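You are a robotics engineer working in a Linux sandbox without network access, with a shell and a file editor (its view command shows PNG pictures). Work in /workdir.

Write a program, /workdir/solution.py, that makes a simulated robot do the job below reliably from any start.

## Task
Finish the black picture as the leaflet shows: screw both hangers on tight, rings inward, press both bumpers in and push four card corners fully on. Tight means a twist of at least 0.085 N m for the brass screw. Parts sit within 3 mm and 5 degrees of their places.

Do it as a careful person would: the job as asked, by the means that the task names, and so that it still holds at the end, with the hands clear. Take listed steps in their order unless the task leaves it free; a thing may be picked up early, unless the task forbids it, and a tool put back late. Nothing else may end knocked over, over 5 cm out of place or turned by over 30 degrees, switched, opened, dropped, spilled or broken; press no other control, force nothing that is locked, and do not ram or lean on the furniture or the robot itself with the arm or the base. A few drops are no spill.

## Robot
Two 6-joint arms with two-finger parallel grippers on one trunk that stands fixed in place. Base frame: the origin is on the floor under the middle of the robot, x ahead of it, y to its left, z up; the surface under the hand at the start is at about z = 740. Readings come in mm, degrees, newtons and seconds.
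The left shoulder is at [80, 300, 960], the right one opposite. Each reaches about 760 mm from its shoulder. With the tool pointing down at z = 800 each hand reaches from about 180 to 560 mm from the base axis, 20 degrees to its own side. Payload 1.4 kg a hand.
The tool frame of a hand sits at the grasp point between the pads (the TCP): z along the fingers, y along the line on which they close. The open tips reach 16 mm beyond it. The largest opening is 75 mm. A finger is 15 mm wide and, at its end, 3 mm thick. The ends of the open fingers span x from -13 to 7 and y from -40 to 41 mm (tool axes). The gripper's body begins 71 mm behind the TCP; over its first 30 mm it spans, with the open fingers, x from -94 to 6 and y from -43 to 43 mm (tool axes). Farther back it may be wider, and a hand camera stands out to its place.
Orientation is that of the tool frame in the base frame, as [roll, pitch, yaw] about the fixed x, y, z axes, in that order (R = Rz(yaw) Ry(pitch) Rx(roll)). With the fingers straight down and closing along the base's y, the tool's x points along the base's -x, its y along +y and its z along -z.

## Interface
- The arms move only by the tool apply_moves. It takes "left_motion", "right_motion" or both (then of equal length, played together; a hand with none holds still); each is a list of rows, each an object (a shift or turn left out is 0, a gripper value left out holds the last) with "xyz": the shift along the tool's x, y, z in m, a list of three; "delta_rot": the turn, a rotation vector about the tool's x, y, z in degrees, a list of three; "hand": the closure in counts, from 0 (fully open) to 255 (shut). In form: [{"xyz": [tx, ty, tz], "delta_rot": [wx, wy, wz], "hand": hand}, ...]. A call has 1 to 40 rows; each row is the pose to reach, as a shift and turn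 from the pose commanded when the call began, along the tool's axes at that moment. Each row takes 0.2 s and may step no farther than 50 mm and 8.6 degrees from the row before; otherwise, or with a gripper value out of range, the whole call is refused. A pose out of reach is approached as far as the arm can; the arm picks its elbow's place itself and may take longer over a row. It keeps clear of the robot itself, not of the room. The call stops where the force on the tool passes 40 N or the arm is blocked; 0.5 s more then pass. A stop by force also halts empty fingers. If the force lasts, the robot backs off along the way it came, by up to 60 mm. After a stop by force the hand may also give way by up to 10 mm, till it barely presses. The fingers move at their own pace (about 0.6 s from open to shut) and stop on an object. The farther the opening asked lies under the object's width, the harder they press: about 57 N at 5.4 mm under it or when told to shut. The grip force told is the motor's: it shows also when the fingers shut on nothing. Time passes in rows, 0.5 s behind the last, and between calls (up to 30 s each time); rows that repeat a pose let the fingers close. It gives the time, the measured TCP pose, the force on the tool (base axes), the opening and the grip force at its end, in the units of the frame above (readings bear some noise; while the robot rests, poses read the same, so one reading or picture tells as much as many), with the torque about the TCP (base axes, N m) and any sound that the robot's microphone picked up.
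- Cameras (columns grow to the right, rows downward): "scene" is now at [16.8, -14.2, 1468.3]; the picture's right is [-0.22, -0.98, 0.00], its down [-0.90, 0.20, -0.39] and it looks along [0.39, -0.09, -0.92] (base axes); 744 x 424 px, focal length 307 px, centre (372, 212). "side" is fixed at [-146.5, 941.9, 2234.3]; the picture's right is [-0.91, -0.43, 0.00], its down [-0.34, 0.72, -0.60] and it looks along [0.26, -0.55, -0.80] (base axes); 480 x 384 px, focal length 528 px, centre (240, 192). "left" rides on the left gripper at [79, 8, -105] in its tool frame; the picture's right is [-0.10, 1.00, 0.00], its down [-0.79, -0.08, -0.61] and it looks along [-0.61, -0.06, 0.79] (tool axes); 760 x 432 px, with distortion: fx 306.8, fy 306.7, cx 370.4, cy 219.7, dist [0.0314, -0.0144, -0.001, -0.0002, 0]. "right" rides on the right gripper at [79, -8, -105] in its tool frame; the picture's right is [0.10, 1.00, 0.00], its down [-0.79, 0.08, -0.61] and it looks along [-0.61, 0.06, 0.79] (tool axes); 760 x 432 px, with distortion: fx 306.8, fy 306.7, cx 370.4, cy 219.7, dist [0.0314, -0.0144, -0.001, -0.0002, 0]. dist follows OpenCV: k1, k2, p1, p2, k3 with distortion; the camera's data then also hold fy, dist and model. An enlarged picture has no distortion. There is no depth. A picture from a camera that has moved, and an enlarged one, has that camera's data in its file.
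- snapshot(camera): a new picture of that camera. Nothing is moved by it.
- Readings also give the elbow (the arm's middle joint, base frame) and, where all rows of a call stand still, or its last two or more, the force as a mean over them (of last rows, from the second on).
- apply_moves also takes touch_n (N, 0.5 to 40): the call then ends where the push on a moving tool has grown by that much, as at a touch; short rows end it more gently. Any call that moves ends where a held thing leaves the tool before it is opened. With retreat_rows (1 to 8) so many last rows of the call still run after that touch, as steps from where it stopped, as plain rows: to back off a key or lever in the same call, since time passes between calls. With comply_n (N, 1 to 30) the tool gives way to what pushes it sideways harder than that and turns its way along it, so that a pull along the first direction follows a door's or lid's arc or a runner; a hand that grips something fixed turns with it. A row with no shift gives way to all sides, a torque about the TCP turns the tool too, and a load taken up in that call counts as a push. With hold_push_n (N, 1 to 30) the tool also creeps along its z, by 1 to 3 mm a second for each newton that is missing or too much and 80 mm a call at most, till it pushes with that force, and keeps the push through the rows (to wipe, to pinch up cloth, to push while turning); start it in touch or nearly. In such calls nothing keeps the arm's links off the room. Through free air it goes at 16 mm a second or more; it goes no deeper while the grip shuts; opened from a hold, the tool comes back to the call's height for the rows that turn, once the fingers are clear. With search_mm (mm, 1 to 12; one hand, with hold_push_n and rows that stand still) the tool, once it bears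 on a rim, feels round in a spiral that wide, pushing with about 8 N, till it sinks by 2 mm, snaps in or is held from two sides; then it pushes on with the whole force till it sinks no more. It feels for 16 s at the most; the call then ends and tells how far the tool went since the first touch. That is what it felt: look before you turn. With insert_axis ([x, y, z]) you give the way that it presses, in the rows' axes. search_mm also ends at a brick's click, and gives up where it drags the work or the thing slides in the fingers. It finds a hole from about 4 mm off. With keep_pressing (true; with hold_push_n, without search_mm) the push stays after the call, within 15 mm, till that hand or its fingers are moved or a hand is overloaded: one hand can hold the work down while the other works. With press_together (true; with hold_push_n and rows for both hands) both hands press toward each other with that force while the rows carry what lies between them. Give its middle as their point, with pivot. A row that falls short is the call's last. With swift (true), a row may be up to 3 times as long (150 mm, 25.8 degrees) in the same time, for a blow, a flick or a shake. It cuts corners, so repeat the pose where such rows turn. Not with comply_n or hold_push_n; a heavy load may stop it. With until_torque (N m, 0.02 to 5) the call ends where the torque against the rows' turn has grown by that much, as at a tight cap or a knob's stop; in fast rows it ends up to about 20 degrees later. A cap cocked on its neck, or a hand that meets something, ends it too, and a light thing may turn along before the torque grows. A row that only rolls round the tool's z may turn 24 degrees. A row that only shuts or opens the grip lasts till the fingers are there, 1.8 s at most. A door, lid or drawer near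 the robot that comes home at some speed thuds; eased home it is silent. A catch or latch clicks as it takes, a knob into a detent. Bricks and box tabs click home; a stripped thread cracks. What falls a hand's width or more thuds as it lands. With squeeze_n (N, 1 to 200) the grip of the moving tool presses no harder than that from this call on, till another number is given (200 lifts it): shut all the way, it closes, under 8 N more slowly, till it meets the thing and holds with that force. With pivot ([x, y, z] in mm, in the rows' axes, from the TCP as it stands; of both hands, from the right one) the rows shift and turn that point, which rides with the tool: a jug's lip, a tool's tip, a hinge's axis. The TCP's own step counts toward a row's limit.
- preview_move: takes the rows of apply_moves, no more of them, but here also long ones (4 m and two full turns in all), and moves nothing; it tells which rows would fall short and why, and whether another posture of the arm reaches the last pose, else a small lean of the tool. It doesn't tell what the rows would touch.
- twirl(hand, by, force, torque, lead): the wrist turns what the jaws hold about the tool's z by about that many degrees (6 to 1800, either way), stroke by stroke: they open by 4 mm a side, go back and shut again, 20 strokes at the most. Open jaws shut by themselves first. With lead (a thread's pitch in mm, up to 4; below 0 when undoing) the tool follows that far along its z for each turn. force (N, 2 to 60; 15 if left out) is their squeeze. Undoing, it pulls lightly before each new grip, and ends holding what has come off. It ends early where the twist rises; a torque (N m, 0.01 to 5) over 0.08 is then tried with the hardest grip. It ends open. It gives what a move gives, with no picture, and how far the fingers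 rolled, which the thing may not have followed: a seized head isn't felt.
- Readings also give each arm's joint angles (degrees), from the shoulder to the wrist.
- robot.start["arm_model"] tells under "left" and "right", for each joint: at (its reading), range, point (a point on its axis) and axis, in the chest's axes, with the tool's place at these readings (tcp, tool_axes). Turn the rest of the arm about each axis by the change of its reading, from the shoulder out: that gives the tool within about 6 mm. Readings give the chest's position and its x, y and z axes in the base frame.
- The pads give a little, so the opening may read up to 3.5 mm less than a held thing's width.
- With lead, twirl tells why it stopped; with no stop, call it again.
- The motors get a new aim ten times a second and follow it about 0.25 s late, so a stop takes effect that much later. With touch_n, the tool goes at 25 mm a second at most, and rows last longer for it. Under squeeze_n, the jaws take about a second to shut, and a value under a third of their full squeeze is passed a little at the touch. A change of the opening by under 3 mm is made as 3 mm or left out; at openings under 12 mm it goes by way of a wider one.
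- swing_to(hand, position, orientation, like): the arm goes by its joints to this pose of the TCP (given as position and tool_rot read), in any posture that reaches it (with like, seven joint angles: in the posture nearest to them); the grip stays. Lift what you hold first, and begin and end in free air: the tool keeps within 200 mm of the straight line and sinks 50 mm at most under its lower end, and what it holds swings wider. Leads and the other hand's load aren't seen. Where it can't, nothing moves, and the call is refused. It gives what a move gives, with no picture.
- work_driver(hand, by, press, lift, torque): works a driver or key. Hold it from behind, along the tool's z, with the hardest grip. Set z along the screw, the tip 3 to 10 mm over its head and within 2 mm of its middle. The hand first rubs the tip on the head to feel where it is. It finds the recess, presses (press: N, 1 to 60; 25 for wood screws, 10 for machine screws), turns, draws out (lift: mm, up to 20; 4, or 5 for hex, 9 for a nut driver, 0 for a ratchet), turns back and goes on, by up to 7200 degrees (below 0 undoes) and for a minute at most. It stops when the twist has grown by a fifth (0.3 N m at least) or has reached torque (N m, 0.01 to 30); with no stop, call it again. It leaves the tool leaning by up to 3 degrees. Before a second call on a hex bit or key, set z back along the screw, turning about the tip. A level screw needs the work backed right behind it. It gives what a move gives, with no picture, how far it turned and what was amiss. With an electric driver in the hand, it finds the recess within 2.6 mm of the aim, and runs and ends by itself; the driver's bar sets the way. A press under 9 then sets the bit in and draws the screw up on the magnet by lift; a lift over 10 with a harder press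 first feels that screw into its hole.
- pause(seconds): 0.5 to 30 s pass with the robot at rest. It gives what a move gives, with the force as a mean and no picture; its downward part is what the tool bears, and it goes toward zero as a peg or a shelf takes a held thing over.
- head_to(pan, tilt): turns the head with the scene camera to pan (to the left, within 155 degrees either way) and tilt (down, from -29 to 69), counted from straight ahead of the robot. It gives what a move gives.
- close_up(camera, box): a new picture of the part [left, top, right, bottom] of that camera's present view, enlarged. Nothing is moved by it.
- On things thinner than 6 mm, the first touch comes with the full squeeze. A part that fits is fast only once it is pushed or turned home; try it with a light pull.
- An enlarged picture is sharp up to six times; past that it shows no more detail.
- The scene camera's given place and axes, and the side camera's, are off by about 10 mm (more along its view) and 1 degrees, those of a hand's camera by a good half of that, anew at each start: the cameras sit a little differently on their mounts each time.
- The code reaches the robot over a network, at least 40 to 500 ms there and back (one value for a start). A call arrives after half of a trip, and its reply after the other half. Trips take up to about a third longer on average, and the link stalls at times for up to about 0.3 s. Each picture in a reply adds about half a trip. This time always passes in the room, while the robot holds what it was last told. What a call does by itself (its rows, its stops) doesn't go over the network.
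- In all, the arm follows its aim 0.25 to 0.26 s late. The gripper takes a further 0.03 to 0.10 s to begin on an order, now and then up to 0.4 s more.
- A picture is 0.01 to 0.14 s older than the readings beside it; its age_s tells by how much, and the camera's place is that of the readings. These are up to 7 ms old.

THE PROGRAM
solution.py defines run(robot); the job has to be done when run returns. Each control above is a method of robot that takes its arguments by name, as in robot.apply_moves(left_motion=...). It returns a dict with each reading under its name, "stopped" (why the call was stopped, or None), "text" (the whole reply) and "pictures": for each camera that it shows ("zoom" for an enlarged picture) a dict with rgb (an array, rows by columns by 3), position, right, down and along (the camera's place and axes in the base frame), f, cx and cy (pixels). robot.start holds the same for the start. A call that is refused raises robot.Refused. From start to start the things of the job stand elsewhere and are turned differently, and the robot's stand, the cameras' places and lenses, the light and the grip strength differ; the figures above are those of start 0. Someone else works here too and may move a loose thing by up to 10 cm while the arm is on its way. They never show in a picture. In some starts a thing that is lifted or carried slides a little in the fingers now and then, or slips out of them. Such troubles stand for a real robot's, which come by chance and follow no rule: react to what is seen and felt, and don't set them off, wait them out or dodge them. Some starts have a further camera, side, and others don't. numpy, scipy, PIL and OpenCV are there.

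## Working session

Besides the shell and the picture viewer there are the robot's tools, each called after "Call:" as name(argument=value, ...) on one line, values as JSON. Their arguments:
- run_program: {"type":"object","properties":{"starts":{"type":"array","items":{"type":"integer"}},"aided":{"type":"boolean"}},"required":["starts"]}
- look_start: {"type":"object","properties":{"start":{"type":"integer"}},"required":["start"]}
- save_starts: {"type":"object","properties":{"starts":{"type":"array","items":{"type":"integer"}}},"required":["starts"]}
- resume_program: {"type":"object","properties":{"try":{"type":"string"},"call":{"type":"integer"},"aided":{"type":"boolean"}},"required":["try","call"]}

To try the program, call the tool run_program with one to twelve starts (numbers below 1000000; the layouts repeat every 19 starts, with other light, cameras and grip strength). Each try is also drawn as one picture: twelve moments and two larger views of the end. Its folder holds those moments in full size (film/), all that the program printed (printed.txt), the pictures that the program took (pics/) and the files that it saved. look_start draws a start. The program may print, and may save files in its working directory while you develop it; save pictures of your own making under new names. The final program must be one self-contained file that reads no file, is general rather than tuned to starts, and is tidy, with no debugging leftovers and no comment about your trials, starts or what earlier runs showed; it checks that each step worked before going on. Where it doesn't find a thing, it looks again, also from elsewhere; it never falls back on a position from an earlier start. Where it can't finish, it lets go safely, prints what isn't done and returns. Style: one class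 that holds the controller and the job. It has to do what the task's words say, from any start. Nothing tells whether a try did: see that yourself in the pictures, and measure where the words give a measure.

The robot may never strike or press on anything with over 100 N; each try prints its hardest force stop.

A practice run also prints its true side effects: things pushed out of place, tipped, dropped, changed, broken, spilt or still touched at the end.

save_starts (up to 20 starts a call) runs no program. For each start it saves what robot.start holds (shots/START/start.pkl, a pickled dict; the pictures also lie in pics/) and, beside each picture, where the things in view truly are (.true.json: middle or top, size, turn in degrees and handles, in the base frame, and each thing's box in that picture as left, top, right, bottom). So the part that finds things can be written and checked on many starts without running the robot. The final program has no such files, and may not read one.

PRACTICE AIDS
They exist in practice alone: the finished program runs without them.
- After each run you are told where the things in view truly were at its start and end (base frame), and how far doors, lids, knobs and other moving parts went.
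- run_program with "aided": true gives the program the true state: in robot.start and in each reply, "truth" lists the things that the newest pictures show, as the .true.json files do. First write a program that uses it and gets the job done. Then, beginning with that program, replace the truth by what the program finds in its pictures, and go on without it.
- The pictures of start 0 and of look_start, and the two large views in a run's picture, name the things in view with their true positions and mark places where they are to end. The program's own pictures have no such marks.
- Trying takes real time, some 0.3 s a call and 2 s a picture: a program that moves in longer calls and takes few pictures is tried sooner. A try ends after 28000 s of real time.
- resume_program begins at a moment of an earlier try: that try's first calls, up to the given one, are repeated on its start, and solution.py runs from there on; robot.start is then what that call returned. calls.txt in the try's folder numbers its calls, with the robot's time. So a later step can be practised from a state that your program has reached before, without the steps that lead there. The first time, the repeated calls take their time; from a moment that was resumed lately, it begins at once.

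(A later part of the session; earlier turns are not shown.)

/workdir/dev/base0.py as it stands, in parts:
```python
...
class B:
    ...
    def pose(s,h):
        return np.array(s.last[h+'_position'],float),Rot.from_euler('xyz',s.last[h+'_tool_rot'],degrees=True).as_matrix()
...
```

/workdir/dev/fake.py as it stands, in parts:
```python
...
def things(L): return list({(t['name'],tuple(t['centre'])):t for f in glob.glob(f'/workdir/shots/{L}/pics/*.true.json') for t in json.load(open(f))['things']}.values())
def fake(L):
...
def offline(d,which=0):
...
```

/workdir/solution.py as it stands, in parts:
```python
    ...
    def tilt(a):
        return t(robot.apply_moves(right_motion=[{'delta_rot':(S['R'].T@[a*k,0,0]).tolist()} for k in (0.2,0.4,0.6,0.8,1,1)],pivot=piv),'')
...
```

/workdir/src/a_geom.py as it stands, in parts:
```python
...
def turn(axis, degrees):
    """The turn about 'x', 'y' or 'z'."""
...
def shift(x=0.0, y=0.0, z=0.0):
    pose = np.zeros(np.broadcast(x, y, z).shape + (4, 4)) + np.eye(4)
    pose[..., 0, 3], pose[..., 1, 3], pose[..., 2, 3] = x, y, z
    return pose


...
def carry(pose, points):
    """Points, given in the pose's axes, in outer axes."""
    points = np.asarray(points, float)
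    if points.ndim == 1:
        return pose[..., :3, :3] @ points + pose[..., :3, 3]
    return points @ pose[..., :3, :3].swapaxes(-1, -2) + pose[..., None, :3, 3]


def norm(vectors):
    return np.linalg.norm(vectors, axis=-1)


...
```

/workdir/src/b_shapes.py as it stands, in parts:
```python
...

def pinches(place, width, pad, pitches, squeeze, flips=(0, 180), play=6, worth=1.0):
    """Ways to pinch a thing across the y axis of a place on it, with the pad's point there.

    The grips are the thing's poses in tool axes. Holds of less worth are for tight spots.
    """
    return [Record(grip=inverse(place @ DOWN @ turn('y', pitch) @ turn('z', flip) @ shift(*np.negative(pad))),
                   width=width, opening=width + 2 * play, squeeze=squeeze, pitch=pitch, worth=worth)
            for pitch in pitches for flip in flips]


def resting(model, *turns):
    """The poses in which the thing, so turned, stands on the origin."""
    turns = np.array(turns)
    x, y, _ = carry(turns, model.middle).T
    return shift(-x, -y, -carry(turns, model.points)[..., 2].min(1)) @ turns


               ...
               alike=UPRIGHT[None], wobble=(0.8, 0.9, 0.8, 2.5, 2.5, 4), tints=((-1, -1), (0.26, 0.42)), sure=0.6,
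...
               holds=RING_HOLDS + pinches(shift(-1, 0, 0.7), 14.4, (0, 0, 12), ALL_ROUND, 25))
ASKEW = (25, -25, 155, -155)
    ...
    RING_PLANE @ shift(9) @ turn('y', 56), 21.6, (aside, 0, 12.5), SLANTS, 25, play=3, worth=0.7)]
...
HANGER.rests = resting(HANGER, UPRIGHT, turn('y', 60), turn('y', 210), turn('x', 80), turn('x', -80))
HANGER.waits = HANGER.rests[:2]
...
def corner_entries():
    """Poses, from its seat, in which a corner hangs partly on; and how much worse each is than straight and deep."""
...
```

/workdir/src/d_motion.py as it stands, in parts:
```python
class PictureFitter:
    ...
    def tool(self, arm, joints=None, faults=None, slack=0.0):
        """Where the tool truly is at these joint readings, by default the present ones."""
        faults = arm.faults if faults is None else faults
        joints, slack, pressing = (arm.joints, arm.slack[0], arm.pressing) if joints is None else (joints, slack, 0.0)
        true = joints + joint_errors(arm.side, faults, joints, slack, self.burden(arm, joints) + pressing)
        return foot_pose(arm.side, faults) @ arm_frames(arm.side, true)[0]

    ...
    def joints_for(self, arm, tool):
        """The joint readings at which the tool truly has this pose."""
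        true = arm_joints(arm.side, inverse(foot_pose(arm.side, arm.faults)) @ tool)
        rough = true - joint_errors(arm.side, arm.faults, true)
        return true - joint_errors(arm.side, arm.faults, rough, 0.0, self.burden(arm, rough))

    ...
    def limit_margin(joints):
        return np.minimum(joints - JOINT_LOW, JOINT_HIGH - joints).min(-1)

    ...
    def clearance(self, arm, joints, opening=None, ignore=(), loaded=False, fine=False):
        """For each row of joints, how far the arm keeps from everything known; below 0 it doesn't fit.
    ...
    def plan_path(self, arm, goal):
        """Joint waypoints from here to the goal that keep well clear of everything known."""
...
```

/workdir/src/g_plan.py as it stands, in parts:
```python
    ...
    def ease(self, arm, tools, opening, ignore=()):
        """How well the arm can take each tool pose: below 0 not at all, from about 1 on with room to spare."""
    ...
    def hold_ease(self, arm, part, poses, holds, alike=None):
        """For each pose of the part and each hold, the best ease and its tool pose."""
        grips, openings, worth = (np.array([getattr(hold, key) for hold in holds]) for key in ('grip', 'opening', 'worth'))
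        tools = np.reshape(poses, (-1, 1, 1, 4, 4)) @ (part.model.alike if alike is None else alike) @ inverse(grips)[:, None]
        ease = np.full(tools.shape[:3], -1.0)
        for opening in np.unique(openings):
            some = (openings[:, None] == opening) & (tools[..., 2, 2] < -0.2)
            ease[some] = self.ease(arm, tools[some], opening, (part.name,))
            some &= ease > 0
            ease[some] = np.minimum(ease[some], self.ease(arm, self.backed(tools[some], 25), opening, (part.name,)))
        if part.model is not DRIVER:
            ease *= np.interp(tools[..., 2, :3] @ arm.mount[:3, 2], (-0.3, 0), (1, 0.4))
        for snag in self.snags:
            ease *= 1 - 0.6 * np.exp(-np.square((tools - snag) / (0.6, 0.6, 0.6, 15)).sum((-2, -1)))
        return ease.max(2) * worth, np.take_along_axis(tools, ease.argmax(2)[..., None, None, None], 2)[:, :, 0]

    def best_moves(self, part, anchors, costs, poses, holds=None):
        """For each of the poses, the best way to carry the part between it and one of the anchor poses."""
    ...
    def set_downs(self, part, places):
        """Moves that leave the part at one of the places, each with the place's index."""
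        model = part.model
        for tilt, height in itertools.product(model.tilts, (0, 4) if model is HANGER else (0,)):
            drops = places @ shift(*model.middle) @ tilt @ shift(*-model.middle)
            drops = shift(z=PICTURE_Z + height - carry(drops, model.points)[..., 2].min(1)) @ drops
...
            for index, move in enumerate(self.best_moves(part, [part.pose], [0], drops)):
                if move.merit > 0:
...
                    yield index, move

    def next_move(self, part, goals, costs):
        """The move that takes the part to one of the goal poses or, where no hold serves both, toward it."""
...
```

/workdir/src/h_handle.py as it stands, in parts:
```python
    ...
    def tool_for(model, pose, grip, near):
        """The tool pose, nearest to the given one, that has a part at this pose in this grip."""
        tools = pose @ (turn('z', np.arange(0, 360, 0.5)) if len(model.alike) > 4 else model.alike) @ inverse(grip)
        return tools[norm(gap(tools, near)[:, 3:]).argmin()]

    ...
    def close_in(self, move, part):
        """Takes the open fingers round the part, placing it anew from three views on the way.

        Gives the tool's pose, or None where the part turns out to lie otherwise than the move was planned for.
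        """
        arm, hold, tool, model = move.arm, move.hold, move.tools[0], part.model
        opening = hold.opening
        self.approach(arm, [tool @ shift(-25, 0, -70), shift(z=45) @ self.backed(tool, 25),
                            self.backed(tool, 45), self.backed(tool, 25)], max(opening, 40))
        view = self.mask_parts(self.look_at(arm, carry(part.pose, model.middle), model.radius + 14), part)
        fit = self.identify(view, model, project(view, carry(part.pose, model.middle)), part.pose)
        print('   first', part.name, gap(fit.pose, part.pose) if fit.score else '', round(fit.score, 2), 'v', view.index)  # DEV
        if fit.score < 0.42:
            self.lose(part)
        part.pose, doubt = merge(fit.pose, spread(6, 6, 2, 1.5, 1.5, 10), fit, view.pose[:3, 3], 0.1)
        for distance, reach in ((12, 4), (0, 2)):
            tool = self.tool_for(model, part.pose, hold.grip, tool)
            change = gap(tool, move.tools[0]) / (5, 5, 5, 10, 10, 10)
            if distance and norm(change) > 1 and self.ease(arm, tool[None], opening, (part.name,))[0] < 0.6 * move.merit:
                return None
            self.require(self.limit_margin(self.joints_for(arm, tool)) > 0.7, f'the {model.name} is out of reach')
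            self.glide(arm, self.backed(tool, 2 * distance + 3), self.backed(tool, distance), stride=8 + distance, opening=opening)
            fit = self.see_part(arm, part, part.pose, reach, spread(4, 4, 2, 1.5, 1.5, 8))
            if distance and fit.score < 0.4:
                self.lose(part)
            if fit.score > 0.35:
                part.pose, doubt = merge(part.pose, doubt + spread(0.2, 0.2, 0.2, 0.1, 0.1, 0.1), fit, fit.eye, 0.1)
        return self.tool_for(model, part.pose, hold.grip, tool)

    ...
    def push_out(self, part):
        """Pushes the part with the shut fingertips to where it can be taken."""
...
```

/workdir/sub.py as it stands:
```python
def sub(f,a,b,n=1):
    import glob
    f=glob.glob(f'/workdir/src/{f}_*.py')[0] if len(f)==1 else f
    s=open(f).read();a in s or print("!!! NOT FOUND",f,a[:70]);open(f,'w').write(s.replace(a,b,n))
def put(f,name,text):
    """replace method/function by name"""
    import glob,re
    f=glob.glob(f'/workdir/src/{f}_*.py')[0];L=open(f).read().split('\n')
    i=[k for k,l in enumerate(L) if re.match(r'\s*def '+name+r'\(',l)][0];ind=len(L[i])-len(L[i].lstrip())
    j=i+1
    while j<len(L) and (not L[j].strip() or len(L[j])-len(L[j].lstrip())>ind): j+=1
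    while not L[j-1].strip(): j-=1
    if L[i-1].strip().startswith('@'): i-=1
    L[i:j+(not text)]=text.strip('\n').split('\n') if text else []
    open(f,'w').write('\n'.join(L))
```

```bash
cd /workdir && grep -n "def hand_spheres" -A22 src/a_geom.py && cat > /tmp/e.py <<'EOF'
exec(open('/workdir/sub.py').read())
sub('b', "tilts=turn('y', np.array([0.0, 10, 19])), holds=RING_HOLDS + pinches(shift(-1, 0, 0.7), 14.4, (0, 0, 12), ALL_ROUND, 25))",
"tilts=turn('y', np.array([0.0, 7, 19])),\n               holds=RING_HOLDS + pinches(shift(-1, 0, 0.7), 14.4, (0, 0, 12), ALL_ROUND, 25))")
sub('b', "HANGER.rests = resting(", """for pad in ((-4.3, 0, 13.6), (3.6, 0, 13.6)):
    HANGER.holds += pinches(RING_PLANE @ shift(6.5) @ turn('y', 56), 21.6, pad, np.arange(-60.0, 61, 7.5), 25, play=3.5, worth=0.6)
HANGER.rests = resting(""")
sub('g', """            for index, move in enumerate(self.best_moves(part, [part.pose], [0], drops)):
                if move.merit > 0:
                    move.rest, move.grace = places[index], 1 if np.allclose(tilt, UPRIGHT) and not height else 0.8
""", """            topples = model is HANGER and places[0, 2, 2] > 0.99 and (height or tilt[2, 2] < 0.99)
            grace = 0.2 if topples else 1 if np.allclose(tilt, UPRIGHT) and not height else 0.8
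            for index, move in enumerate(self.best_moves(part, [part.pose], [0], drops)):
                if move.merit > 0:
                    move.rest, move.grace = places[index], grace
""")
EOF
grep -c "topples" src/g_plan.py; grep -q topples src/g_plan.py || python3 /tmp/e.py; grep -n topples src/g_plan.py
cat > dev/t_tip.py <<'EOF'
exec(open('dev/fake.py').read())
rng=np.random.default_rng(1)
for run in ['049_start94','045_start89','049_start92','043_start62']:
    job,_=offline(run,0)
    for a in job.arms: a.joints=a.rest
    p=job.parts[0]
    for yaw in range(0,360,60):
        p.pose=job.picture@shift(rng.uniform(-90,30),rng.uniform(-60,60))@turn('z',yaw)@HANGER.rests[1];p.relays=1;t=time.time()
        m=job.next_move(p,job.picture@np.array([p.seat]),(0,))
        if m.merit>0: print(run,yaw,round(m.merit,2),m.arm.name,m.hold.width,m.hold.pitch,m.hold.worth,'direct' if m.rest is None else ('relay',round(m.rest[2,2],2),m.grace),round(time.time()-t,1))
        else: print(run,yaw,'none')
EOF
python3 dev/t_tip.py
```

```text
174:def hand_spheres(side, opening):
175-    """Spheres in tool axes that cover the fingers, the gripper and its camera."""
176-    finger = np.vstack([beads((4.5, 1.5, 13.5), (-5.5, 1.5, 13.5), 3, 2.2), beads((3.5, 2, 7), (-10, 2, 7), 3, 3.2),
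177-                        beads((2.5, 2.5, -1), (-16, 2.5, -1), 3, 4.5), beads((1, 3.5, -12), (-24, 3.5, -12), 3, 6.5),
178-                        beads((-2, 6, -28), (-36, 6, -28), 3, 10), beads((-5, 10, -52), (-55, 10, -52), 3, 16)])
179-    finger[:, 1] += opening / 2
180-    body = [beads((x, -32, -86), (x, 32, -86), 3, 21) for x in (-8, -44, -80)]
181-    camera = (83, 8 * side, -110)
182-    return np.vstack([finger, finger * (1, -1, 1, 1), *body, beads((-44, 0, -115), (-44, 0, -175), 3, 38),
183-                      beads((10, 0, -130), camera, 3, 13), beads(camera, camera, 1, 26)])
184-
185-
0
75:            topples = model is HANGER and places[0, 2, 2] > 0.99 and (height or tilt[2, 2] < 0.99)
76:            grace = 0.2 if topples else 1 if np.allclose(tilt, UPRIGHT) and not height else 0.8
049_start94 0 0.23 left 21.6 -60.0 0.6 direct 7.5
049_start94 60 0.06 left 21.6 -37.5 0.6 direct 6.5
049_start94 120 1.19 right 14.4 -40.0 1.0 ('relay', np.float64(1.0), 0.2) 7.1
049_start94 180 0.06 left 21.6 -37.5 0.6 direct 5.3
049_start94 240 1.19 right 14.4 -35.0 1.0 ('relay', np.float64(1.0), 0.2) 7.3
049_start94 300 0.23 left 21.6 -60.0 0.6 direct 7.8
045_start89 0 1.17 right 14.4 -55.0 1.0 ('relay', np.float64(0.5), 1) 7.0
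045_start89 60 0.06 left 21.6 -37.5 0.6 direct 5.8
045_start89 120 1.15 left 14.4 -25.0 1.0 ('relay', np.float64(1.0), 0.2) 6.9
045_start89 180 0.06 left 21.6 -37.5 0.6 direct 5.8
045_start89 240 1.16 right 14.4 -30.0 1.0 ('relay', np.float64(1.0), 0.2) 6.7
045_start89 300 1.2 right 14.4 -45.0 1.0 ('relay', np.float64(0.5), 1) 8.7
049_start92 0 0.31 left 14.4 -60.0 1.0 ('relay', np.float64(0.5), 1) 7.2
049_start92 60 0.22 left 21.6 -60.0 0.6 direct 6.5
049_start92 120 0.1 left 21.6 -37.5 0.6 direct 5.5
049_start92 180 0.1 left 21.6 -37.5 0.6 direct 5.8
049_start92 240 0.22 left 21.6 -60.0 0.6 direct 7.1
049_start92 300 0.22 left 21.6 -60.0 0.6 direct 7.0
043_start62 0 0.21 right 21.6 -60.0 0.6 ('relay', np.float64(1.0), 1) 2.3
043_start62 60 0.59 right 14.4 -65.0 1.0 ('relay', np.float64(1.0), 0.2) 1.7
043_start62 120 0.44 left 14.4 5.0 1.0 ('relay', np.float64(1.0), 0.2) 1.4
043_start62 180 0.13 right 21.6 -45.0 0.6 ('relay', np.float64(1.0), 0.8) 1.9
043_start62 240 0.13 right 21.6 -37.5 0.6 ('relay', np.float64(1.0), 0.8) 1.7
043_start62 300 0.42 left 14.4 -90.0 1.0 ('relay', np.float64(1.0), 0.2) 1.8
```

```bash
cd /workdir && cat > /tmp/e.py <<'EOF'
exec(open('/workdir/sub.py').read())
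sub('b', "play=6, worth=1.0):", "play=6, worth=1.0, graze=0.0):")
sub('b', "Holds of less worth are for tight spots.\n", "Holds of less worth are for tight spots.\n    Graze is how much nearer than usual the fingertips may come to what lies under them.\n")
sub('b', "pitch=pitch, worth=worth)", "pitch=pitch, worth=worth, graze=graze)")
sub('b', "    HANGER.holds += pinches(RING_PLANE @ shift(6.5) @ turn('y', 56), 21.6, pad, np.arange(-60.0, 61, 7.5), 25, play=3.5, worth=0.6)",
"    HANGER.holds += pinches(RING_PLANE @ shift(6.5) @ turn('y', 56), 21.6, pad, np.arange(-75.0, 31, 7.5), 25,\n                            play=3.5, worth=0.6, graze=1.3)")
sub('g', """        grips, openings, worth = (np.array([getattr(hold, key) for hold in holds]) for key in ('grip', 'opening', 'worth'))
""", """        grips, openings, worth, graze = (np.array([getattr(hold, key) for hold in holds])
                                         for key in ('grip', 'opening', 'worth', 'graze'))
""")
sub('g', "            ease[some] = self.ease(arm, tools[some], opening, (part.name,))", "            ease[some] = self.ease(arm, (shift(z=graze)[:, None] @ tools)[some], opening, (part.name,))")
sub('h', """            if distance and norm(change) > 1 and self.ease(arm, tool[None], opening, (part.name,))[0] < 0.6 * move.merit:
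                return None""", """            if distance and norm(change) > 1:
                if self.ease(arm, shift(z=hold.graze) @ tool[None], opening, (part.name,))[0] < 0.6 * move.merit:
                    return None""")
EOF
python3 /tmp/e.py; python3 dev/t_tip.py; cat > dev/t_b18.py <<'EOF'
exec(open('dev/fake.py').read())
job,get=offline('049_start94',436)
for a in job.arms: a.joints=a.rest
for p in job.parts: print(p.name,None if p.pose is None else p.pose[:3,3].round(1))
p=job.parts[5];print(p.pose,p.hint)
EOF
python3 dev/t_b18.py; ls runs/049_start94/state_*
```

```text
049_start94 0 0.38 left 21.6 -45.0 0.6 direct 7.3
049_start94 60 0.58 left 21.6 -30.0 0.6 direct 0.1
049_start94 120 0.64 left 21.6 -37.5 0.6 ('relay', np.float64(1.0), 1) 6.4
049_start94 180 0.39 left 21.6 -22.5 0.6 direct 6.8
049_start94 240 0.64 right 21.6 -37.5 0.6 ('relay', np.float64(1.0), 1) 6.4
049_start94 300 0.62 right 21.6 -37.5 0.6 ('relay', np.float64(1.0), 1) 7.0
045_start89 0 1.24 right 14.4 -65.0 1.0 ('relay', np.float64(0.5), 1) 5.9
045_start89 60 0.37 left 21.6 -22.5 0.6 direct 5.4
045_start89 120 0.64 left 21.6 -37.5 0.6 ('relay', np.float64(1.0), 1) 5.6
045_start89 180 0.39 left 21.6 -37.5 0.6 direct 5.4
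045_start89 240 1.23 right 14.4 -50.0 1.0 ('relay', np.float64(0.5), 1) 5.5
045_start89 300 1.2 right 14.4 -60.0 1.0 ('relay', np.float64(0.5), 1) 6.6
049_start92 0 1.2 right 14.4 -80.0 1.0 ('relay', np.float64(0.5), 1) 6.3
049_start92 60 0.58 left 21.6 -30.0 0.6 direct 0.1
049_start92 120 0.44 left 21.6 -45.0 0.6 direct 6.4
049_start92 180 0.44 left 21.6 -45.0 0.6 direct 6.1
049_start92 240 0.44 left 21.6 -45.0 0.6 direct 6.6
049_start92 300 0.63 right 21.6 -37.5 0.6 ('relay', np.float64(1.0), 1) 6.8
043_start62 0 0.24 right 21.6 -67.5 0.6 ('relay', np.float64(1.0), 1) 4.0
043_start62 60 0.23 right 21.6 -67.5 0.6 ('relay', np.float64(1.0), 1) 2.8
043_start62 120 0.21 left 21.6 15.0 0.6 ('relay', np.float64(1.0), 1) 1.9
043_start62 180 0.37 right 21.6 -15.0 0.6 ('relay', np.float64(1.0), 1) 2.2
043_start62 240 0.37 right 21.6 -15.0 0.6 ('relay', np.float64(1.0), 1) 1.8
043_start62 300 1.09 left 14.4 -95.0 1.0 ('relay', np.float64(0.5), 1) 2.7
left hanger [398.1   3.8 824. ]
right hanger [ 394.5 -165.7  824. ]
left screw [397.7   4.7 813.6]
right screw [ 394.8 -165.3  813.6]
left bumper [251.8 -47.8 818. ]
right bumper None
upper left corner [412.6 270.2 750.1]
upper right corner [296.8 270.9 749.5]
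lower left corner [412.6 170.3 749.3]
lower right corner [296.5 170.8 749.4]
None [ 216.45 -319.36  747.5 ]
runs/049_start94/state_199.pkl
runs/049_start94/state_436.pkl
runs/049_start94/state_448.pkl
runs/049_start94/state_46.pkl
runs/049_start94/state_460.pkl
runs/049_start94/state_484.pkl
runs/049_start94/state_502.pkl
runs/049_start94/state_507.pkl
runs/049_start94/state_604.pkl
runs/049_start94/state_792.pkl
runs/049_start94/state_822.pkl
```

```bash
cd /workdir && grep -n "right bumper\|shove\|drag" runs/049_start94/printed.txt | head -40; cat > dev/t_b18.py <<'EOF'
exec(open('dev/fake.py').read())
job,get=offline('049_start94',436)
j0,_=offline('049_start94',199)
for a in job.arms: a.joints=a.rest
p=job.parts[5]
for q in j0.parts[4:6]: print(q.pose.round(2))
for n in (448,460,484,502):
    j,_=offline('049_start94',n);print(n,j.parts[5].pose,j.parts[5].hint)
q=min(j0.parts[4:6],key=lambda q:norm(q.pose[:3,3]-p.hint));mid=carry(q.pose,BUMPER.middle)
print('board',carry(inverse(job.boards[0]),mid))
for yaw in range(0,360,45):
    p.pose=shift(*mid)@turn('z',yaw)@shift(*-mid)@q.pose;p.relays=0;t=time.time()
    m=job.next_move(p,job.picture@np.array([shift(z=2)@p.seat]),(0,))
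    if m.merit>0: print(yaw,round(m.merit,2),m.arm.name,m.hold.width,m.hold.pitch,m.hold.worth,'direct' if m.rest is None else ('relay',round(m.rest[2,2],2),m.grace),m.tools[0][:3,2].round(2),round(time.time()-t,1))
    else: print(yaw,'none',round(time.time()-t,1))
EOF
python3 dev/t_b18.py
```

```text
[[   1.      0.     -0.    228.53]
 [  -0.      1.     -0.01 -377.35]
 [   0.      0.01    1.    750.69]
 [   0.      0.      0.      1.  ]]
[[  -0.      0.     -1.    224.25]
 [  -0.     -1.     -0.   -319.32]
 [  -1.      0.      0.    747.48]
 [   0.      0.      0.      1.  ]]
448 None [ 194.95 -309.06  747.51]
460 None [ 203.37 -295.06  747.86]
484 None [ 202.3  -346.89  747.81]
502 None [ 201.71 -322.2   747.86]
board [-140.69   74.67   -3.22]
0 none 8.5
45 none 8.8
90 none 8.4
135 none 8.4
180 none 8.3
225 none 8.2
270 none 7.5
315 none 7.2
```

```bash
cd /workdir && grep -n "^SHELF\|^JOINT_LOW\|^JOINT_HIGH" src/a_geom.py; cat > dev/t_b18.py <<'EOF'
exec(open('dev/fake.py').read())
job,get=offline('049_start94',436)
j0,_=offline('049_start94',199)
for a in job.arms: a.joints=a.rest
p=job.parts[5]
q=min(j0.parts[4:6],key=lambda q:norm(q.pose[:3,3]-p.hint));mid=carry(q.pose,BUMPER.middle)
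print(job.boards[0].round(2))
arm=job.arms[0]
for yaw in range(0,360,45):
    p.pose=shift(*mid)@turn('z',yaw)@shift(*-mid)@q.pose
    e,t=job.hold_ease(arm,p,p.pose,BUMPER.holds);k=e[0].argmax();h=BUMPER.holds[k]
    J=job.joints_for(arm,t[0,k])
    print(yaw,e.max().round(2),h.pitch,h.worth,t[0,k,:3,2].round(2),J.round(0))
    for name in list(job.boxes):
        b=job.boxes.pop(name);e2,t2=job.hold_ease(arm,p,p.pose,BUMPER.holds);job.boxes[name]=b
        if e2.max()>e.max()+0.05: print('   without',name,e2.max().round(2))
EOF
python3 dev/t_b18.py; ./lg 049_start94 430 520 | head -60
```

```text
95:JOINT_LOW = np.array([-148.0, -88, 20, -88, -88, -118])
96:JOINT_HIGH = np.array([148.0, 118, 175, 88, 88, 118])
101:SHELF = (shift(20, 0, -850), np.array([195.0, 440, 22]))
[[   1.     -0.      0.    357.45]
 [   0.      1.     -0.   -393.46]
 [  -0.      0.      1.    750.59]
 [   0.      0.      0.      1.  ]]
0 -0.02 -155.0 0.25 [-0.9  -0.37 -0.21] [ 17.  70. 100.  88.  -3. 117.]
   without parts board 0.42
45 -0.02 -150.0 0.25 [-0.92 -0.31 -0.25] [   2.   69.   97.   89.  -14. -114.]
   without table 0.17
   without parts board 0.56
90 -0.02 40.0 0.25 [ 0.6   0.77 -0.22] [ -91.   67.  143.   45.   39. -118.]
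   without parts board 0.15
135 -0.02 35.0 0.25 [-0.93  0.22 -0.29] [ -4.  68.  98.  88.  12. 111.]
   without parts board 0.51
180 -0.02 -155.0 0.25 [ 0.91  0.15 -0.4 ] [-101.   49.  175.   -6.   61.  108.]
   without parts board 0.42
225 -0.03 30.0 0.25 [-0.92 -0.31 -0.25] [   2.   70.   96.   89.  -13. -114.]
   without parts board 0.56
270 -0.02 -140.0 0.25 [-0.33  0.76 -0.56] [-30.  43. 127.  60.  32. 118.]
   without parts board 0.15
315 -0.02 -145.0 0.25 [-0.89  0.26 -0.37] [ -5.  62. 104.  82.  13. 118.]
   without parts board 0.47
430:move lower left corner left 27 10.0 0.95 relay # 657 1206.0
held [-1.7 -0.3 1.1 -0.1 -5 -0.3] 0.74 SLID 0.86 0.75 25.8 v 276
held [-0.1 0 1 -0.1 3.5 0] 0.69 SLID 0.85 0.74 25.8 v 277
437:move lower left corner right 52 5.0 0.85 # 672 1234.8
first lower left corner [0.7 15.9 -1.7 0.2 0.5 -0.3] 0.85 v 278
tilt 11 depth 19 err [0.5 1.5 -0.1 0.2 0.1 0] F [0.5 -1.1 0.4] w 50.9 # 695
TRUE [-7.1 29.4 0] yaw -101.0 tilt 2
SEAT lower left corner [0.8 0.9 1 1] [-5.6 20.1 0 0 0.1 -8.9] v 286 TRUE [-4 20.4 0] yaw -101.0 tilt 2
push lower left corner left -42.0 15.0 0.0 course -40 # 702 1283.5
SEAT lower left corner [0.9 0.9 1 1] [-0.8 0.5 0 0 0.1 0.3] v 289 TRUE [-1.6 -1.5 0] yaw -90.0 tilt 0
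454:STEP fit_corner lower right corner # 712 1306.4
455:move lower right corner left 27 0.0 0.98 relay # 712 1306.4
held [-0.9 -0.6 1.4 0.1 -0.8 -0.2] 0.72 SLID 0.84 0.82 25.6 v 293
462:move lower right corner right 52 15.0 0.83 # 730 1336.0
first lower right corner [0.8 15.9 -2.1 0.1 0.4 -0.3] 0.91 v 295
464:move lower right corner right 52 15.0 0.83 # 733 1347.2
tilt 11 depth 19 err [-1.3 -0.2 -0.3 -0.9 0.1 0.4] F [1.1 0.8 -0.3] w 51.1 # 752
TRUE [-10.2 -27.2 0] yaw 10.0 tilt 3
SEAT lower right corner [0.8 0.9 0.9 1] [-6.1 -19.7 -0.6 3.4 0.2 9.1] v 304 TRUE [-5.2 -20.2 0] yaw 9.0 tilt 2
push lower right corner right 36.0 15.0 15.0 course 39 # 759 1388.5
SEAT lower right corner [0.9 0.9 1 1] [-2.1 -1.4 0 0.1 0.1 -3.2] v 307 TRUE [-2.2 0.8 0] yaw -4.0 tilt 0
push lower right corner right -30.0 -8.0 15.0 course -31 # 769 1409.1
SEAT lower right corner [0.9 0.9 0.9 1] [-0.8 -0.1 0 0.1 0.1 0] v 310 TRUE [0.8 0.8 0] yaw 0.0 tilt 0
485:STEP inspect left hanger # 779 1432.1
487:STEP inspect right hanger # 780 1432.1
489:STEP inspect upper left corner # 781 1432.1
SEAT upper left corner [0.9 0.9 1 1] [0.1 0.3 0 0 0.1 0.1] v 313 TRUE [1.2 0.2 0] yaw 180.0 tilt 0
491:STEP inspect upper right corner # 782 1432.1
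SEAT upper right corner [0.9 0.9 0.9 1] [0 -0.2 0 0.1 0.1 -0.1] v 314 TRUE [0.2 0.8 0] yaw 90.0 tilt 0
493:STEP inspect lower left corner # 783 1432.1
SEAT lower left corner [0.9 0.9 1 1] [-0.8 0.5 0 0 0.1 0.3] v 315 TRUE [0.8 1.2 0] yaw -90.0 tilt 0
495:STEP inspect lower right corner # 784 1432.1
SEAT lower right corner [0.9 0.9 0.9 1] [-0.8 -0.1 0 0.1 0.1 0] v 316 TRUE [0.8 0.8 0] yaw 0.0 tilt 0
497:STEP fit_bumper right bumper # 785 1432.1
drag right bumper right [0 -26.6 0] 25.0 # 785 1432.1
right bumper: the bumper is not where it was
examine [203.8 -347.9 747.9] [] v 320
507:STEP fit_bumper right bumper # 813 1493.6
drag right bumper right [0 -26.6 0] 25.0 # 813 1493.6
see right bumper [5 0.8 0 0.1 -0.1 -1.3] 0.8 1.0 v 333
right bumper: the bumper is not where it was
TRUE [0 0 -0.3] yaw -91.0 tilt 0
TRUE [0 -1 -0.3] yaw 88.0 tilt 0
TRUE [0 -170 -10] yaw 179.0 tilt 0
```

```bash
cd /workdir && cat > dev/t_b18.py <<'EOF'
exec(open('dev/fake.py').read())
for L in range(19):
    print(L,[(np.round(t['centre']).tolist()) for t in things(L) if 'bumper' in t['name']])
job,get=offline('049_start94',436)
j0,_=offline('049_start94',199)
for a in job.arms: a.joints=a.aim=a.rest
p=job.parts[5]
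q=min(j0.parts[4:6],key=lambda q:norm(q.pose[:3,3]-p.hint));mid=carry(q.pose,BUMPER.middle)
class Stop(Exception): pass
def ap(arm,tools,opening=None):
    J=job.joints_for(arm,np.array(tools));print('   approach',tools[0][:3,3].round(),tools[0][:3,2].round(2),J.round(),job.clearance(arm,J,opening),job.plan_path(arm,J[0]) is not None);raise Stop
job.approach=ap
for yaw in range(0,360,90):
    p.pose=shift(*mid)@turn('z',yaw)@shift(*-mid)@q.pose;t=time.time()
    try: job.push_out(p)
    except Stop: pass
    except RuntimeError as e: print(e)
    print(round(time.time()-t,1))
EOF
python3 dev/t_b18.py
```

```text
0 [[441.0, -325.0, 759.0], [249.0, -518.0, 748.0]]
1 [[483.0, -404.0, 759.0]]
2 [[555.0, -379.0, 759.0], [465.0, -298.0, 759.0]]
3 [[406.0, -262.0, 748.0], [441.0, -419.0, 748.0]]
4 [[355.0, -473.0, 748.0], [410.0, -551.0, 748.0]]
5 [[445.0, -346.0, 759.0], [453.0, -477.0, 759.0]]
6 [[397.0, -343.0, 759.0]]
7 [[369.0, -366.0, 759.0]]
8 [[469.0, -516.0, 759.0], [569.0, -406.0, 759.0]]
9 [[603.0, -333.0, 759.0], [387.0, -304.0, 759.0]]
10 [[295.0, -361.0, 759.0], [311.0, -461.0, 748.0]]
11 [[283.0, -327.0, 759.0], [302.0, -278.0, 759.0]]
12 [[353.0, -419.0, 759.0], [413.0, -517.0, 748.0]]
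13 [[260.0, -451.0, 748.0], [335.0, -366.0, 748.0]]
14 [[480.0, -346.0, 759.0], [433.0, -258.0, 759.0]]
15 [[543.0, -377.0, 759.0], [435.0, -520.0, 759.0]]
16 [[273.0, -300.0, 759.0], [340.0, -197.0, 748.0]]
17 [[321.0, -328.0, 759.0], [516.0, -202.0, 759.0]]
18 []
shove right bumper right [-0.32 80.    0.  ] 28.0 6.5 1.0 # 0 0
   approach [ 235. -336.  792.] [-0.47 -0.   -0.88] [[-17.  23. 132.  52.  -6. -77.]] [9.54] True
3.9
shove right bumper right [-0.32 80.    0.  ] 28.0 6.5 1.0 # 0 0
   approach [ 235. -336.  792.] [-0.47 -0.   -0.88] [[-17.  23. 132.  52.  -6. -77.]] [9.54] True
3.6
shove right bumper right [-0.32 80.    0.  ] 28.0 6.5 1.0 # 0 0
   approach [ 235. -336.  792.] [-0.47 -0.   -0.88] [[-17.  23. 132.  52.  -6. -77.]] [9.54] True
3.4
shove right bumper right [-0.32 80.    0.  ] 28.0 6.5 1.0 # 0 0
   approach [ 235. -336.  792.] [-0.47 -0.   -0.88] [[-17.  23. 132.  52.  -6. -77.]] [9.54] True
3.8
```

```bash
cd /workdir && grep -n "no free way" -B12 runs/049_start91/printed.txt | cut -c1-170 | head -70; ls runs/049_start91/state_*; cat dev/hook.py
```

```text
runs/049_start91/state_42.pkl
runs/049_start91/state_451.pkl
runs/049_start91/state_474.pkl
runs/049_start91/state_497.pkl
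runs/049_start91/state_753.pkl


import sys, time, pickle, traceback
np.set_printoptions(precision=2, suppress=True, linewidth=220)
class Spy:
    def __init__(s, robot):
        s._r = robot; s.start = robot.start; s.Refused = robot.Refused; s.n = 0; s.truth = {}; s.clock = robot.start.get('clock', 0); s.things = robot.start.get('truth', [])
    def __getattr__(s, name):
        f = getattr(s._r, name)
        def g(**k):
            r = f(**k); s.n += 1; s.clock = r.get('clock', s.clock)
            if r.get('truth'): s.things = r['truth']
            if name not in ('snapshot', 'close_up'):
                for l in r['text'].split('\n'):
                    if 'stops so far' not in l and not l.startswith(('left_', 'right_', 'clock', 'chest', 'head', 'left joints', 'right joints')): print(f'   >> #{s.n}', l[:260])
            return r
        return g
VIEWS = []
_look = PictureFitter.look
def look(self, arm=None, points=None):
    v = _look(self, arm, points); v.index = len(VIEWS)
    VIEWS.append(dict(call=self.robot.n, arm=arm and arm.name, pose=v.pose.copy(), tool=self.tool(arm) if arm else None, opening=arm and arm.opening, by=sys._getframe(1).f_code.co_name, fits=[]))
    return v
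PictureFitter.look = look
MOVES = []
_send = PictureFitter.send
def send(self, arm, aims, *a, **k):
    j0, a0 = arm.joints, arm.aim; r = _send(self, arm, aims, *a, **k)
    MOVES.append(dict(call=self.robot.n, side=arm.side, j0=j0, a0=a0, aims=aims, j1=arm.joints, raw=self.reply.get(arm.name + '_joint angles'), by=sys._getframe(2).f_code.co_name)); return r
PictureFitter.send = send
def state(job):
    return {k: v for k, v in job.__dict__.items() if k not in ('robot', 'reply')}
def checkpoint(job, tag=''):
    pickle.dump(state(job), open(f'state_{job.robot.n}.pkl', 'wb')); print(f'== checkpoint {tag} call {job.robot.n} t={job.robot.clock}')
def tell(job, *names):
    for t in job.robot.things:
        if any(n in t['name'] for n in names): print('   truth', t['name'], t['centre'], t.get('yaw'), t.get('tilt'), t.get('now', ''), t.get('axis', ''))
def run(robot):
    out = sys.stdout; sys.stdout = open('out.txt', 'w', buffering=1); t0 = time.time()
    spy = Spy(robot)
    try: experiment(spy)
    except Exception: traceback.print_exc(file=sys.stdout); print('EXC', file=out)
    print('wall', time.time() - t0, 'cpu', time.process_time(), 'views', len(VIEWS))
    pickle.dump(VIEWS, open('views.pkl', 'wb')); pickle.dump(MOVES, open('moves.pkl', 'wb'))
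def draw(view, items, name=None, scale=1, crop=False):
    im=cv2.resize(np.clip(view.image,0,255).astype(np.uint8),None,fx=scale,fy=scale,interpolation=cv2.INTER_CUBIC)
    for model,pose in items:
        pts,n,_=outline(view,model,pose)
        for u in (project(view,carry(pose,pts))+.5)*scale-.5:
            if abs(u).max()<1e4: cv2.circle(im,(int(u[0]*16),int(u[1]*16)),12,(255,0,255),-1,cv2.LINE_AA,4)
    if name: cv2.imwrite(name,im[:,:,::-1])
    return im
_align = align
def align(view, model, *a, **k):
    f = _align(view, model, *a, **k)
    if getattr(view, 'index', 1e9) < len(VIEWS): VIEWS[view.index]['fits'].append((model.name, inverse(view.pose) @ f.pose, f.score))
    return f
def resume(robot, path, call=None):
    job = PictureFitter.__new__(PictureFitter); job.robot = robot
    job.__dict__.update(pickle.load(open('/workdir/runs/' + path, 'rb')))
    M = {m.name: m for m in globals().values() if isinstance(m, Record) and hasattr(m, 'pieces')}
    for p in job.parts + [job.driver]:
        if hasattr(p, 'model'): p.model = M[p.model.name]
    for a in job.arms: a.__dict__.setdefault('weight', 0)
    job.__dict__.setdefault('random',np.random.default_rng(0))
    robot.n = call or int(path.split('_')[-1][:-4])
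    job.take_in(robot.pause(seconds=0.5))
    return job
def report(job,arm):
    print(arm.name,'faults',arm.faults,'stiction',arm.stiction)
    for s in arm.sightings: print('   ',s.joints,gap(job.tool(arm,s.joints,None,s.slack)@job.camera(arm)@s.seen,s.place))
    if arm.finger_sighting: print('   fingers',gap(job.camera(arm)@arm.finger_sighting.seen,np.eye(4)))
KINDS={'corner protector':CORNER,'strap hanger':HANGER,'brass screw':SCREW,'wall bumper':BUMPER}
FRAMES=[(350,-66),(500,-66),(550,-66),(550,34),(500,-116),(550,-66),(350,-116),(500,-16),(450,-166),(500,-66),(400,-16),(400,-66),(400,-66),(400,-166),(450,-16),(500,-116),(400,-16),(400,34),(350,-66)]
def true_parts(job,layout,things=None):
    import glob,json
    G=job.picture@inverse(shift(*FRAMES[layout],824));job.gauge=G
    T=things or {(t['name'],tuple(t['centre'])):t for f in glob.glob(f'/workdir/shots/{layout}/pics/*.true.json') for t in json.load(open(f))['things']}.values()
    job.parts=[]
    for t in sorted(T,key=lambda t:(t['name'],t['centre'])):
        if t['name'] in KINDS:
            m=KINDS[t['name']];R=turn('z',t['yaw'])@turn('y',0 if m is CORNER else t['tilt'])
            p=shift(*t['centre'])@R@shift(*{'corner':(0,0,-3.5),'hanger':(-10,0,-11.3),'screw':(0,0,-8),'bumper':(0,0,-7.8)}[m.name])
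            job.parts.append(Record(name=f'{m.name} {sum(q.model is m for q in job.parts)}',model=m,pose=G@p,done=False,setbacks=0,relays=0))
    return {p.name:p for p in job.parts}
def truth(job,*names):
    F=(inverse(job.gauge)@job.picture)[:3,3]
    for t in job.robot.things:
        if any(n in t['name'] for n in names) and norm(t['centre'][:2]-F[:2])<190: print('   TRUTH',t['name'][-12:],t['centre']-F,t.get('yaw'),t.get('tilt'),t.get('now',''),t.get('axis',''),t['pivot']-F if 'pivot' in t else '')
NAMES={v.name:k for k,v in KINDS.items()}
MID={'corner':(0,0,3.5),'hanger':(10,0,11.3),'screw':(0,0,8),'bumper':(0,0,7.8)}
def frame_of(job):
    t=[t for t in job.robot.things if 'black picture' in t['name']]
    if t: job.F=shift(*t[0]['centre'][:2],824)@turn('z',(t[0]['yaw']+45)%90-45)
    return getattr(job,'F',None)
def true_offset(job,part):
    if not job.robot.things: return
    F=frame_of(job);goal=carry(part.seat,MID[part.model.name]);T=[t for t in job.robot.things if t['name']==NAMES[part.model.name]]
    if T and F is not None:
        t=min(T,key=lambda t:norm(carry(inverse(F),t['centre'])-goal));print('      TRUE',carry(inverse(F),t['centre'])-goal,'yaw',t['yaw'],'tilt',t['tilt']);return 1
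def truth(job,*names):
    F=frame_of(job)
    for t in job.robot.things:
        if F is not None and any(n in t['name'] for n in names) and norm(t['centre'][:2]-F[:2,3])<190: print('      TRUTH',t['name'][-12:],carry(inverse(F),t.get('pivot',t['centre'])),t.get('yaw'),t.get('tilt'),t.get('now',''),t.get('axis',''))
def where(job,arm,T,pt,tag=''):
    print('  ',tag,'err',gap(job.tool(arm)@shift(*pt),T@shift(*pt)),'F',arm.force,'w',arm.opening,'#',job.robot.n)
```

```bash
cd /workdir && grep -n "no free way" -B9 runs/049_start91/out.txt | cut -c1-150 | head -50; grep -n "move upper left" runs/049_start91/out.txt; cat > dev/t_c91.py <<'EOF'
exec(open('dev/fake.py').read())
job,get=offline('049_start91',451)
for a in job.arms: print(a.name,a.joints.round(),a.opening,a.held and a.held.name)
arm=job.arms[1];corner=arm.held;print(corner.pose)
entries,costs=corner_entries()
arm.held=None
m=job.best_moves(corner,job.picture@corner.seat@entries,costs,[corner.pose],[arm.hold])[0];arm.held=corner
print(m.merit,m.arm.name)
entry=inverse(job.picture)@m.poses[0];depth=carry(inverse(entry)@corner.seat,(0,0,CORNER_DEPTH))[2]
def stage(reach,height,tilt):
    pose=job.picture@entry@shift(0,11.5+height,depth-reach)@turn('x',-tilt)@shift(y=-11.5)
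    return job.tool_for(CORNER,pose,arm.grip,m.tools[0])
print(job.picture[:3,3],gap(arm.grip,arm.hold.grip))
for s in [(depth,0,0),(-10,14,11),(-6,8,11),(-6,8,8),(-6,8,5),(-6,8,2),(-6,8,0),(-4,3,5),(-6,35,5),(10,35,0)]:
    J=job.joints_for(arm,stage(*s));print(s,J.round(),job.limit_margin(J).round(1),job.clearance(arm,J).round(1),job.clearance(arm,J,loaded=True).round(1),job.clearance(arm,J,fine=True).round(1),job.plan_path(arm,J) is not None)
    for name in job.boxes:
        c=job.clearance(arm,J,ignore=(name,))
        if c>job.clearance(arm,J)+0.1: print('      limited by',name)
EOF
python3 dev/t_c91.py
```

```text
309-   pinch 0.47 4 w 25.7 [ 1.16 -0.02 -0.35  0.06  0.11  0.02]
310-   held [-1.29  0.01  1.01 -0.01  0.91 -0.09] 0.8  0.8 0.78 25.7 v 169
311-   held [-0.48 -0.03  1.09  0.01 -0.1   0.14] 0.83  0.83 0.78 25.7 v 170
312-move upper left corner left 52 55.0 0.44  # 441 669.9
313-   first upper left corner [ 7.6   7.78 -3.28  0.16  0.15  2.97] 0.92 v 171
314-   see upper left corner [ 0.5   0.28  0.33 -0.19  0.1   0.02] 0.87 1.0 v 172
315-   see upper left corner [ 0.25  0.24 -0.02 -0.08  0.16 -0.02] 0.88 1.0 v 173
316-   pinch 0.82 2 w 51.9 [ 2.28  0.04 -1.48 -0.1   0.04  0.04]
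317-   held [-0.07 -0.13  0.25  0.11  0.17  0.02] 0.92  0.92 0.89 51.5 v 174
318:upper left corner: there is no free way
--
324-   SEAT lower left corner [0.56 0.56 0.1  1.  ] False v 178      TRUE [40.45 -1.79 24.  ] yaw 167.0 tilt 0
325-   examine [432.96 -44.71 830.76] [('corner', np.float64(-0.03), np.float64(0.85)), ('corner', np.float64(-0.02), np.float64(0.86)), ('corner', np
326-STEP fit_corner upper left corner # 464 705.4
327-move upper left corner left 52 55.0 0.37  # 464 705.4
328-   first upper left corner [ 1.78  0.14 -3.36  1.03  0.9  -0.01] 0.92 v 181
329-   see upper left corner [-0.36  0.13 -0.35 -0.01  0.3  -0.05] 0.87 1.0 v 182
330-   see upper left corner [-0.   -0.36 -0.64 -0.04  0.35 -0.05] 0.86 1.0 v 183
331-   pinch 0.45 1 w 51.1 [ 1.55  0.09 -0.86 -0.09  0.2   0.27]
332-   held [-0.79  0.01  0.82  0.03  0.23  0.4 ] 0.89  0.89 0.86 51.1 v 184
333:upper left corner: there is no free way
--
339-   SEAT lower left corner [0.56 0.56 0.08 1.  ] False v 188      TRUE [39.45 -1.8  24.  ] yaw 167.0 tilt 0
340-   examine [431.64 -45.05 830.77] [('corner', np.float64(-0.04), np.float64(0.86)), ('corner', np.float64(-0.04), np.float64(0.86)), ('corner', np
341-STEP fit_corner upper left corner # 487 747.4
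342-move upper left corner left 52 55.0 0.36  # 487 747.4
343-   first upper left corner [ 1.83  2.3  -2.1   1.91 -0.67 -0.15] 0.85 v 191
344-   see upper left corner [ 0.04 -1.98 -2.31  0.63  0.13  0.02] 0.89 1.0 v 192
345-   see upper left corner [ 0.08 -0.85 -0.95  0.31 -0.08  0.16] 0.88 1.0 v 193
346-   pinch 0.75 1 w 51.1 [-0.17 -0.01  0.26  0.09 -0.14  0.09]
347-   held [-0.53  0.04  2.13 -0.   -0.12  0.44] 0.9  0.9 0.87 51.1 v 194
348:upper left corner: there is no free way
305:move upper left corner left 27 -40.0 0.41 relay # 422 640.2
312:move upper left corner left 52 55.0 0.44  # 441 669.9
327:move upper left corner left 52 55.0 0.37  # 464 705.4
342:move upper left corner left 52 55.0 0.36  # 487 747.4
357:move upper left corner left 52 60.0 0.26  # 510 789.2
right [-52. -23. 112.  84.  -0.  20.] 0.0 None
left [-20.  49.  87.  36. -54. 100.] 51.5 upper left corner
[[ -0.52   0.01   0.85 430.7 ]
 [  0.85  -0.     0.52 -41.65]
 [  0.     1.    -0.   834.67]
 [  0.     0.     0.     1.  ]]Traceback (most recent call last):
  File "/workdir/dev/t_c91.py", line 7, in <module>
    m=job.best_moves(corner,job.picture@corner.seat@entries,costs,[corner.pose],[arm.hold])[0];arm.held=corner
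      ~~~~~~~~~~~~~~^^^^^^^^^^^^^^^^^^^^^^^^^^^^^^^^^^^^^^^^^^^^^^^^^^^^^^^^^^^^^^^^^^^^^^^
  File "<string>", line 1237, in best_moves
  File "<string>", line 1218, in hold_ease
  File "<string>", line 1218, in <genexpr>
AttributeError: 'types.SimpleNamespace' object has no attribute 'graze'
```

```bash
cd /workdir && sed -i 's/^arm.held=None/arm.held=None;arm.hold.graze=0/' dev/t_c91.py && python3 dev/t_c91.py
```

```text
right [-52. -23. 112.  84.  -0.  20.] 0.0 None
left [-20.  49.  87.  36. -54. 100.] 51.5 upper left corner
[[ -0.52   0.01   0.85 430.7 ]
 [  0.85  -0.     0.52 -41.65]
 [  0.     1.    -0.   834.67]
 [  0.     0.     0.     1.  ]]
0.43357797182025337 left
[ 487.59 -115.17  824.  ] [ 2.3  -0.08 -1.44 -0.02  0.2   0.04]
(np.float64(22.999999999999943), 0, 0) [-15.  82.  33.  48. -52. 111.] 6.7 [6.8] [2.4] [30.6] True
      limited by picture
(-10, 14, 11) [-13.  87.  14.  62. -44. 104.] -6.4 [-99.] [-99.] [-99.] True
(-6, 8, 11) [-13.  88.  14.  61. -44. 105.] -6.4 [-99.] [-99.] [-99.] True
(-6, 8, 8) [-13.  88.  14.  61. -46. 105.] -6.4 [-99.] [-99.] [-99.] True
(-6, 8, 5) [-13.  89.  14.  62. -49. 106.] -6.4 [-99.] [-99.] [-99.] True
(-6, 8, 2) [-12.  90.  14.  62. -51. 107.] -6.4 [-99.] [-99.] [-99.] True
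(-6, 8, 0) [-12.  90.  14.  62. -53. 107.] -6.4 [-99.] [-99.] [-99.] True
(-4, 3, 5) [-13.  90.  14.  61. -49. 106.] -6.4 [-99.] [-99.] [-99.] True
(-6, 35, 5) [-13.  86.  14.  65. -49. 106.] -6.4 [-99.] [-99.] [-99.] True
(10, 35, 0) [-14.  87.  14.  63. -53. 109.] -6.4 [-99.] [-99.] [-99.] True
```

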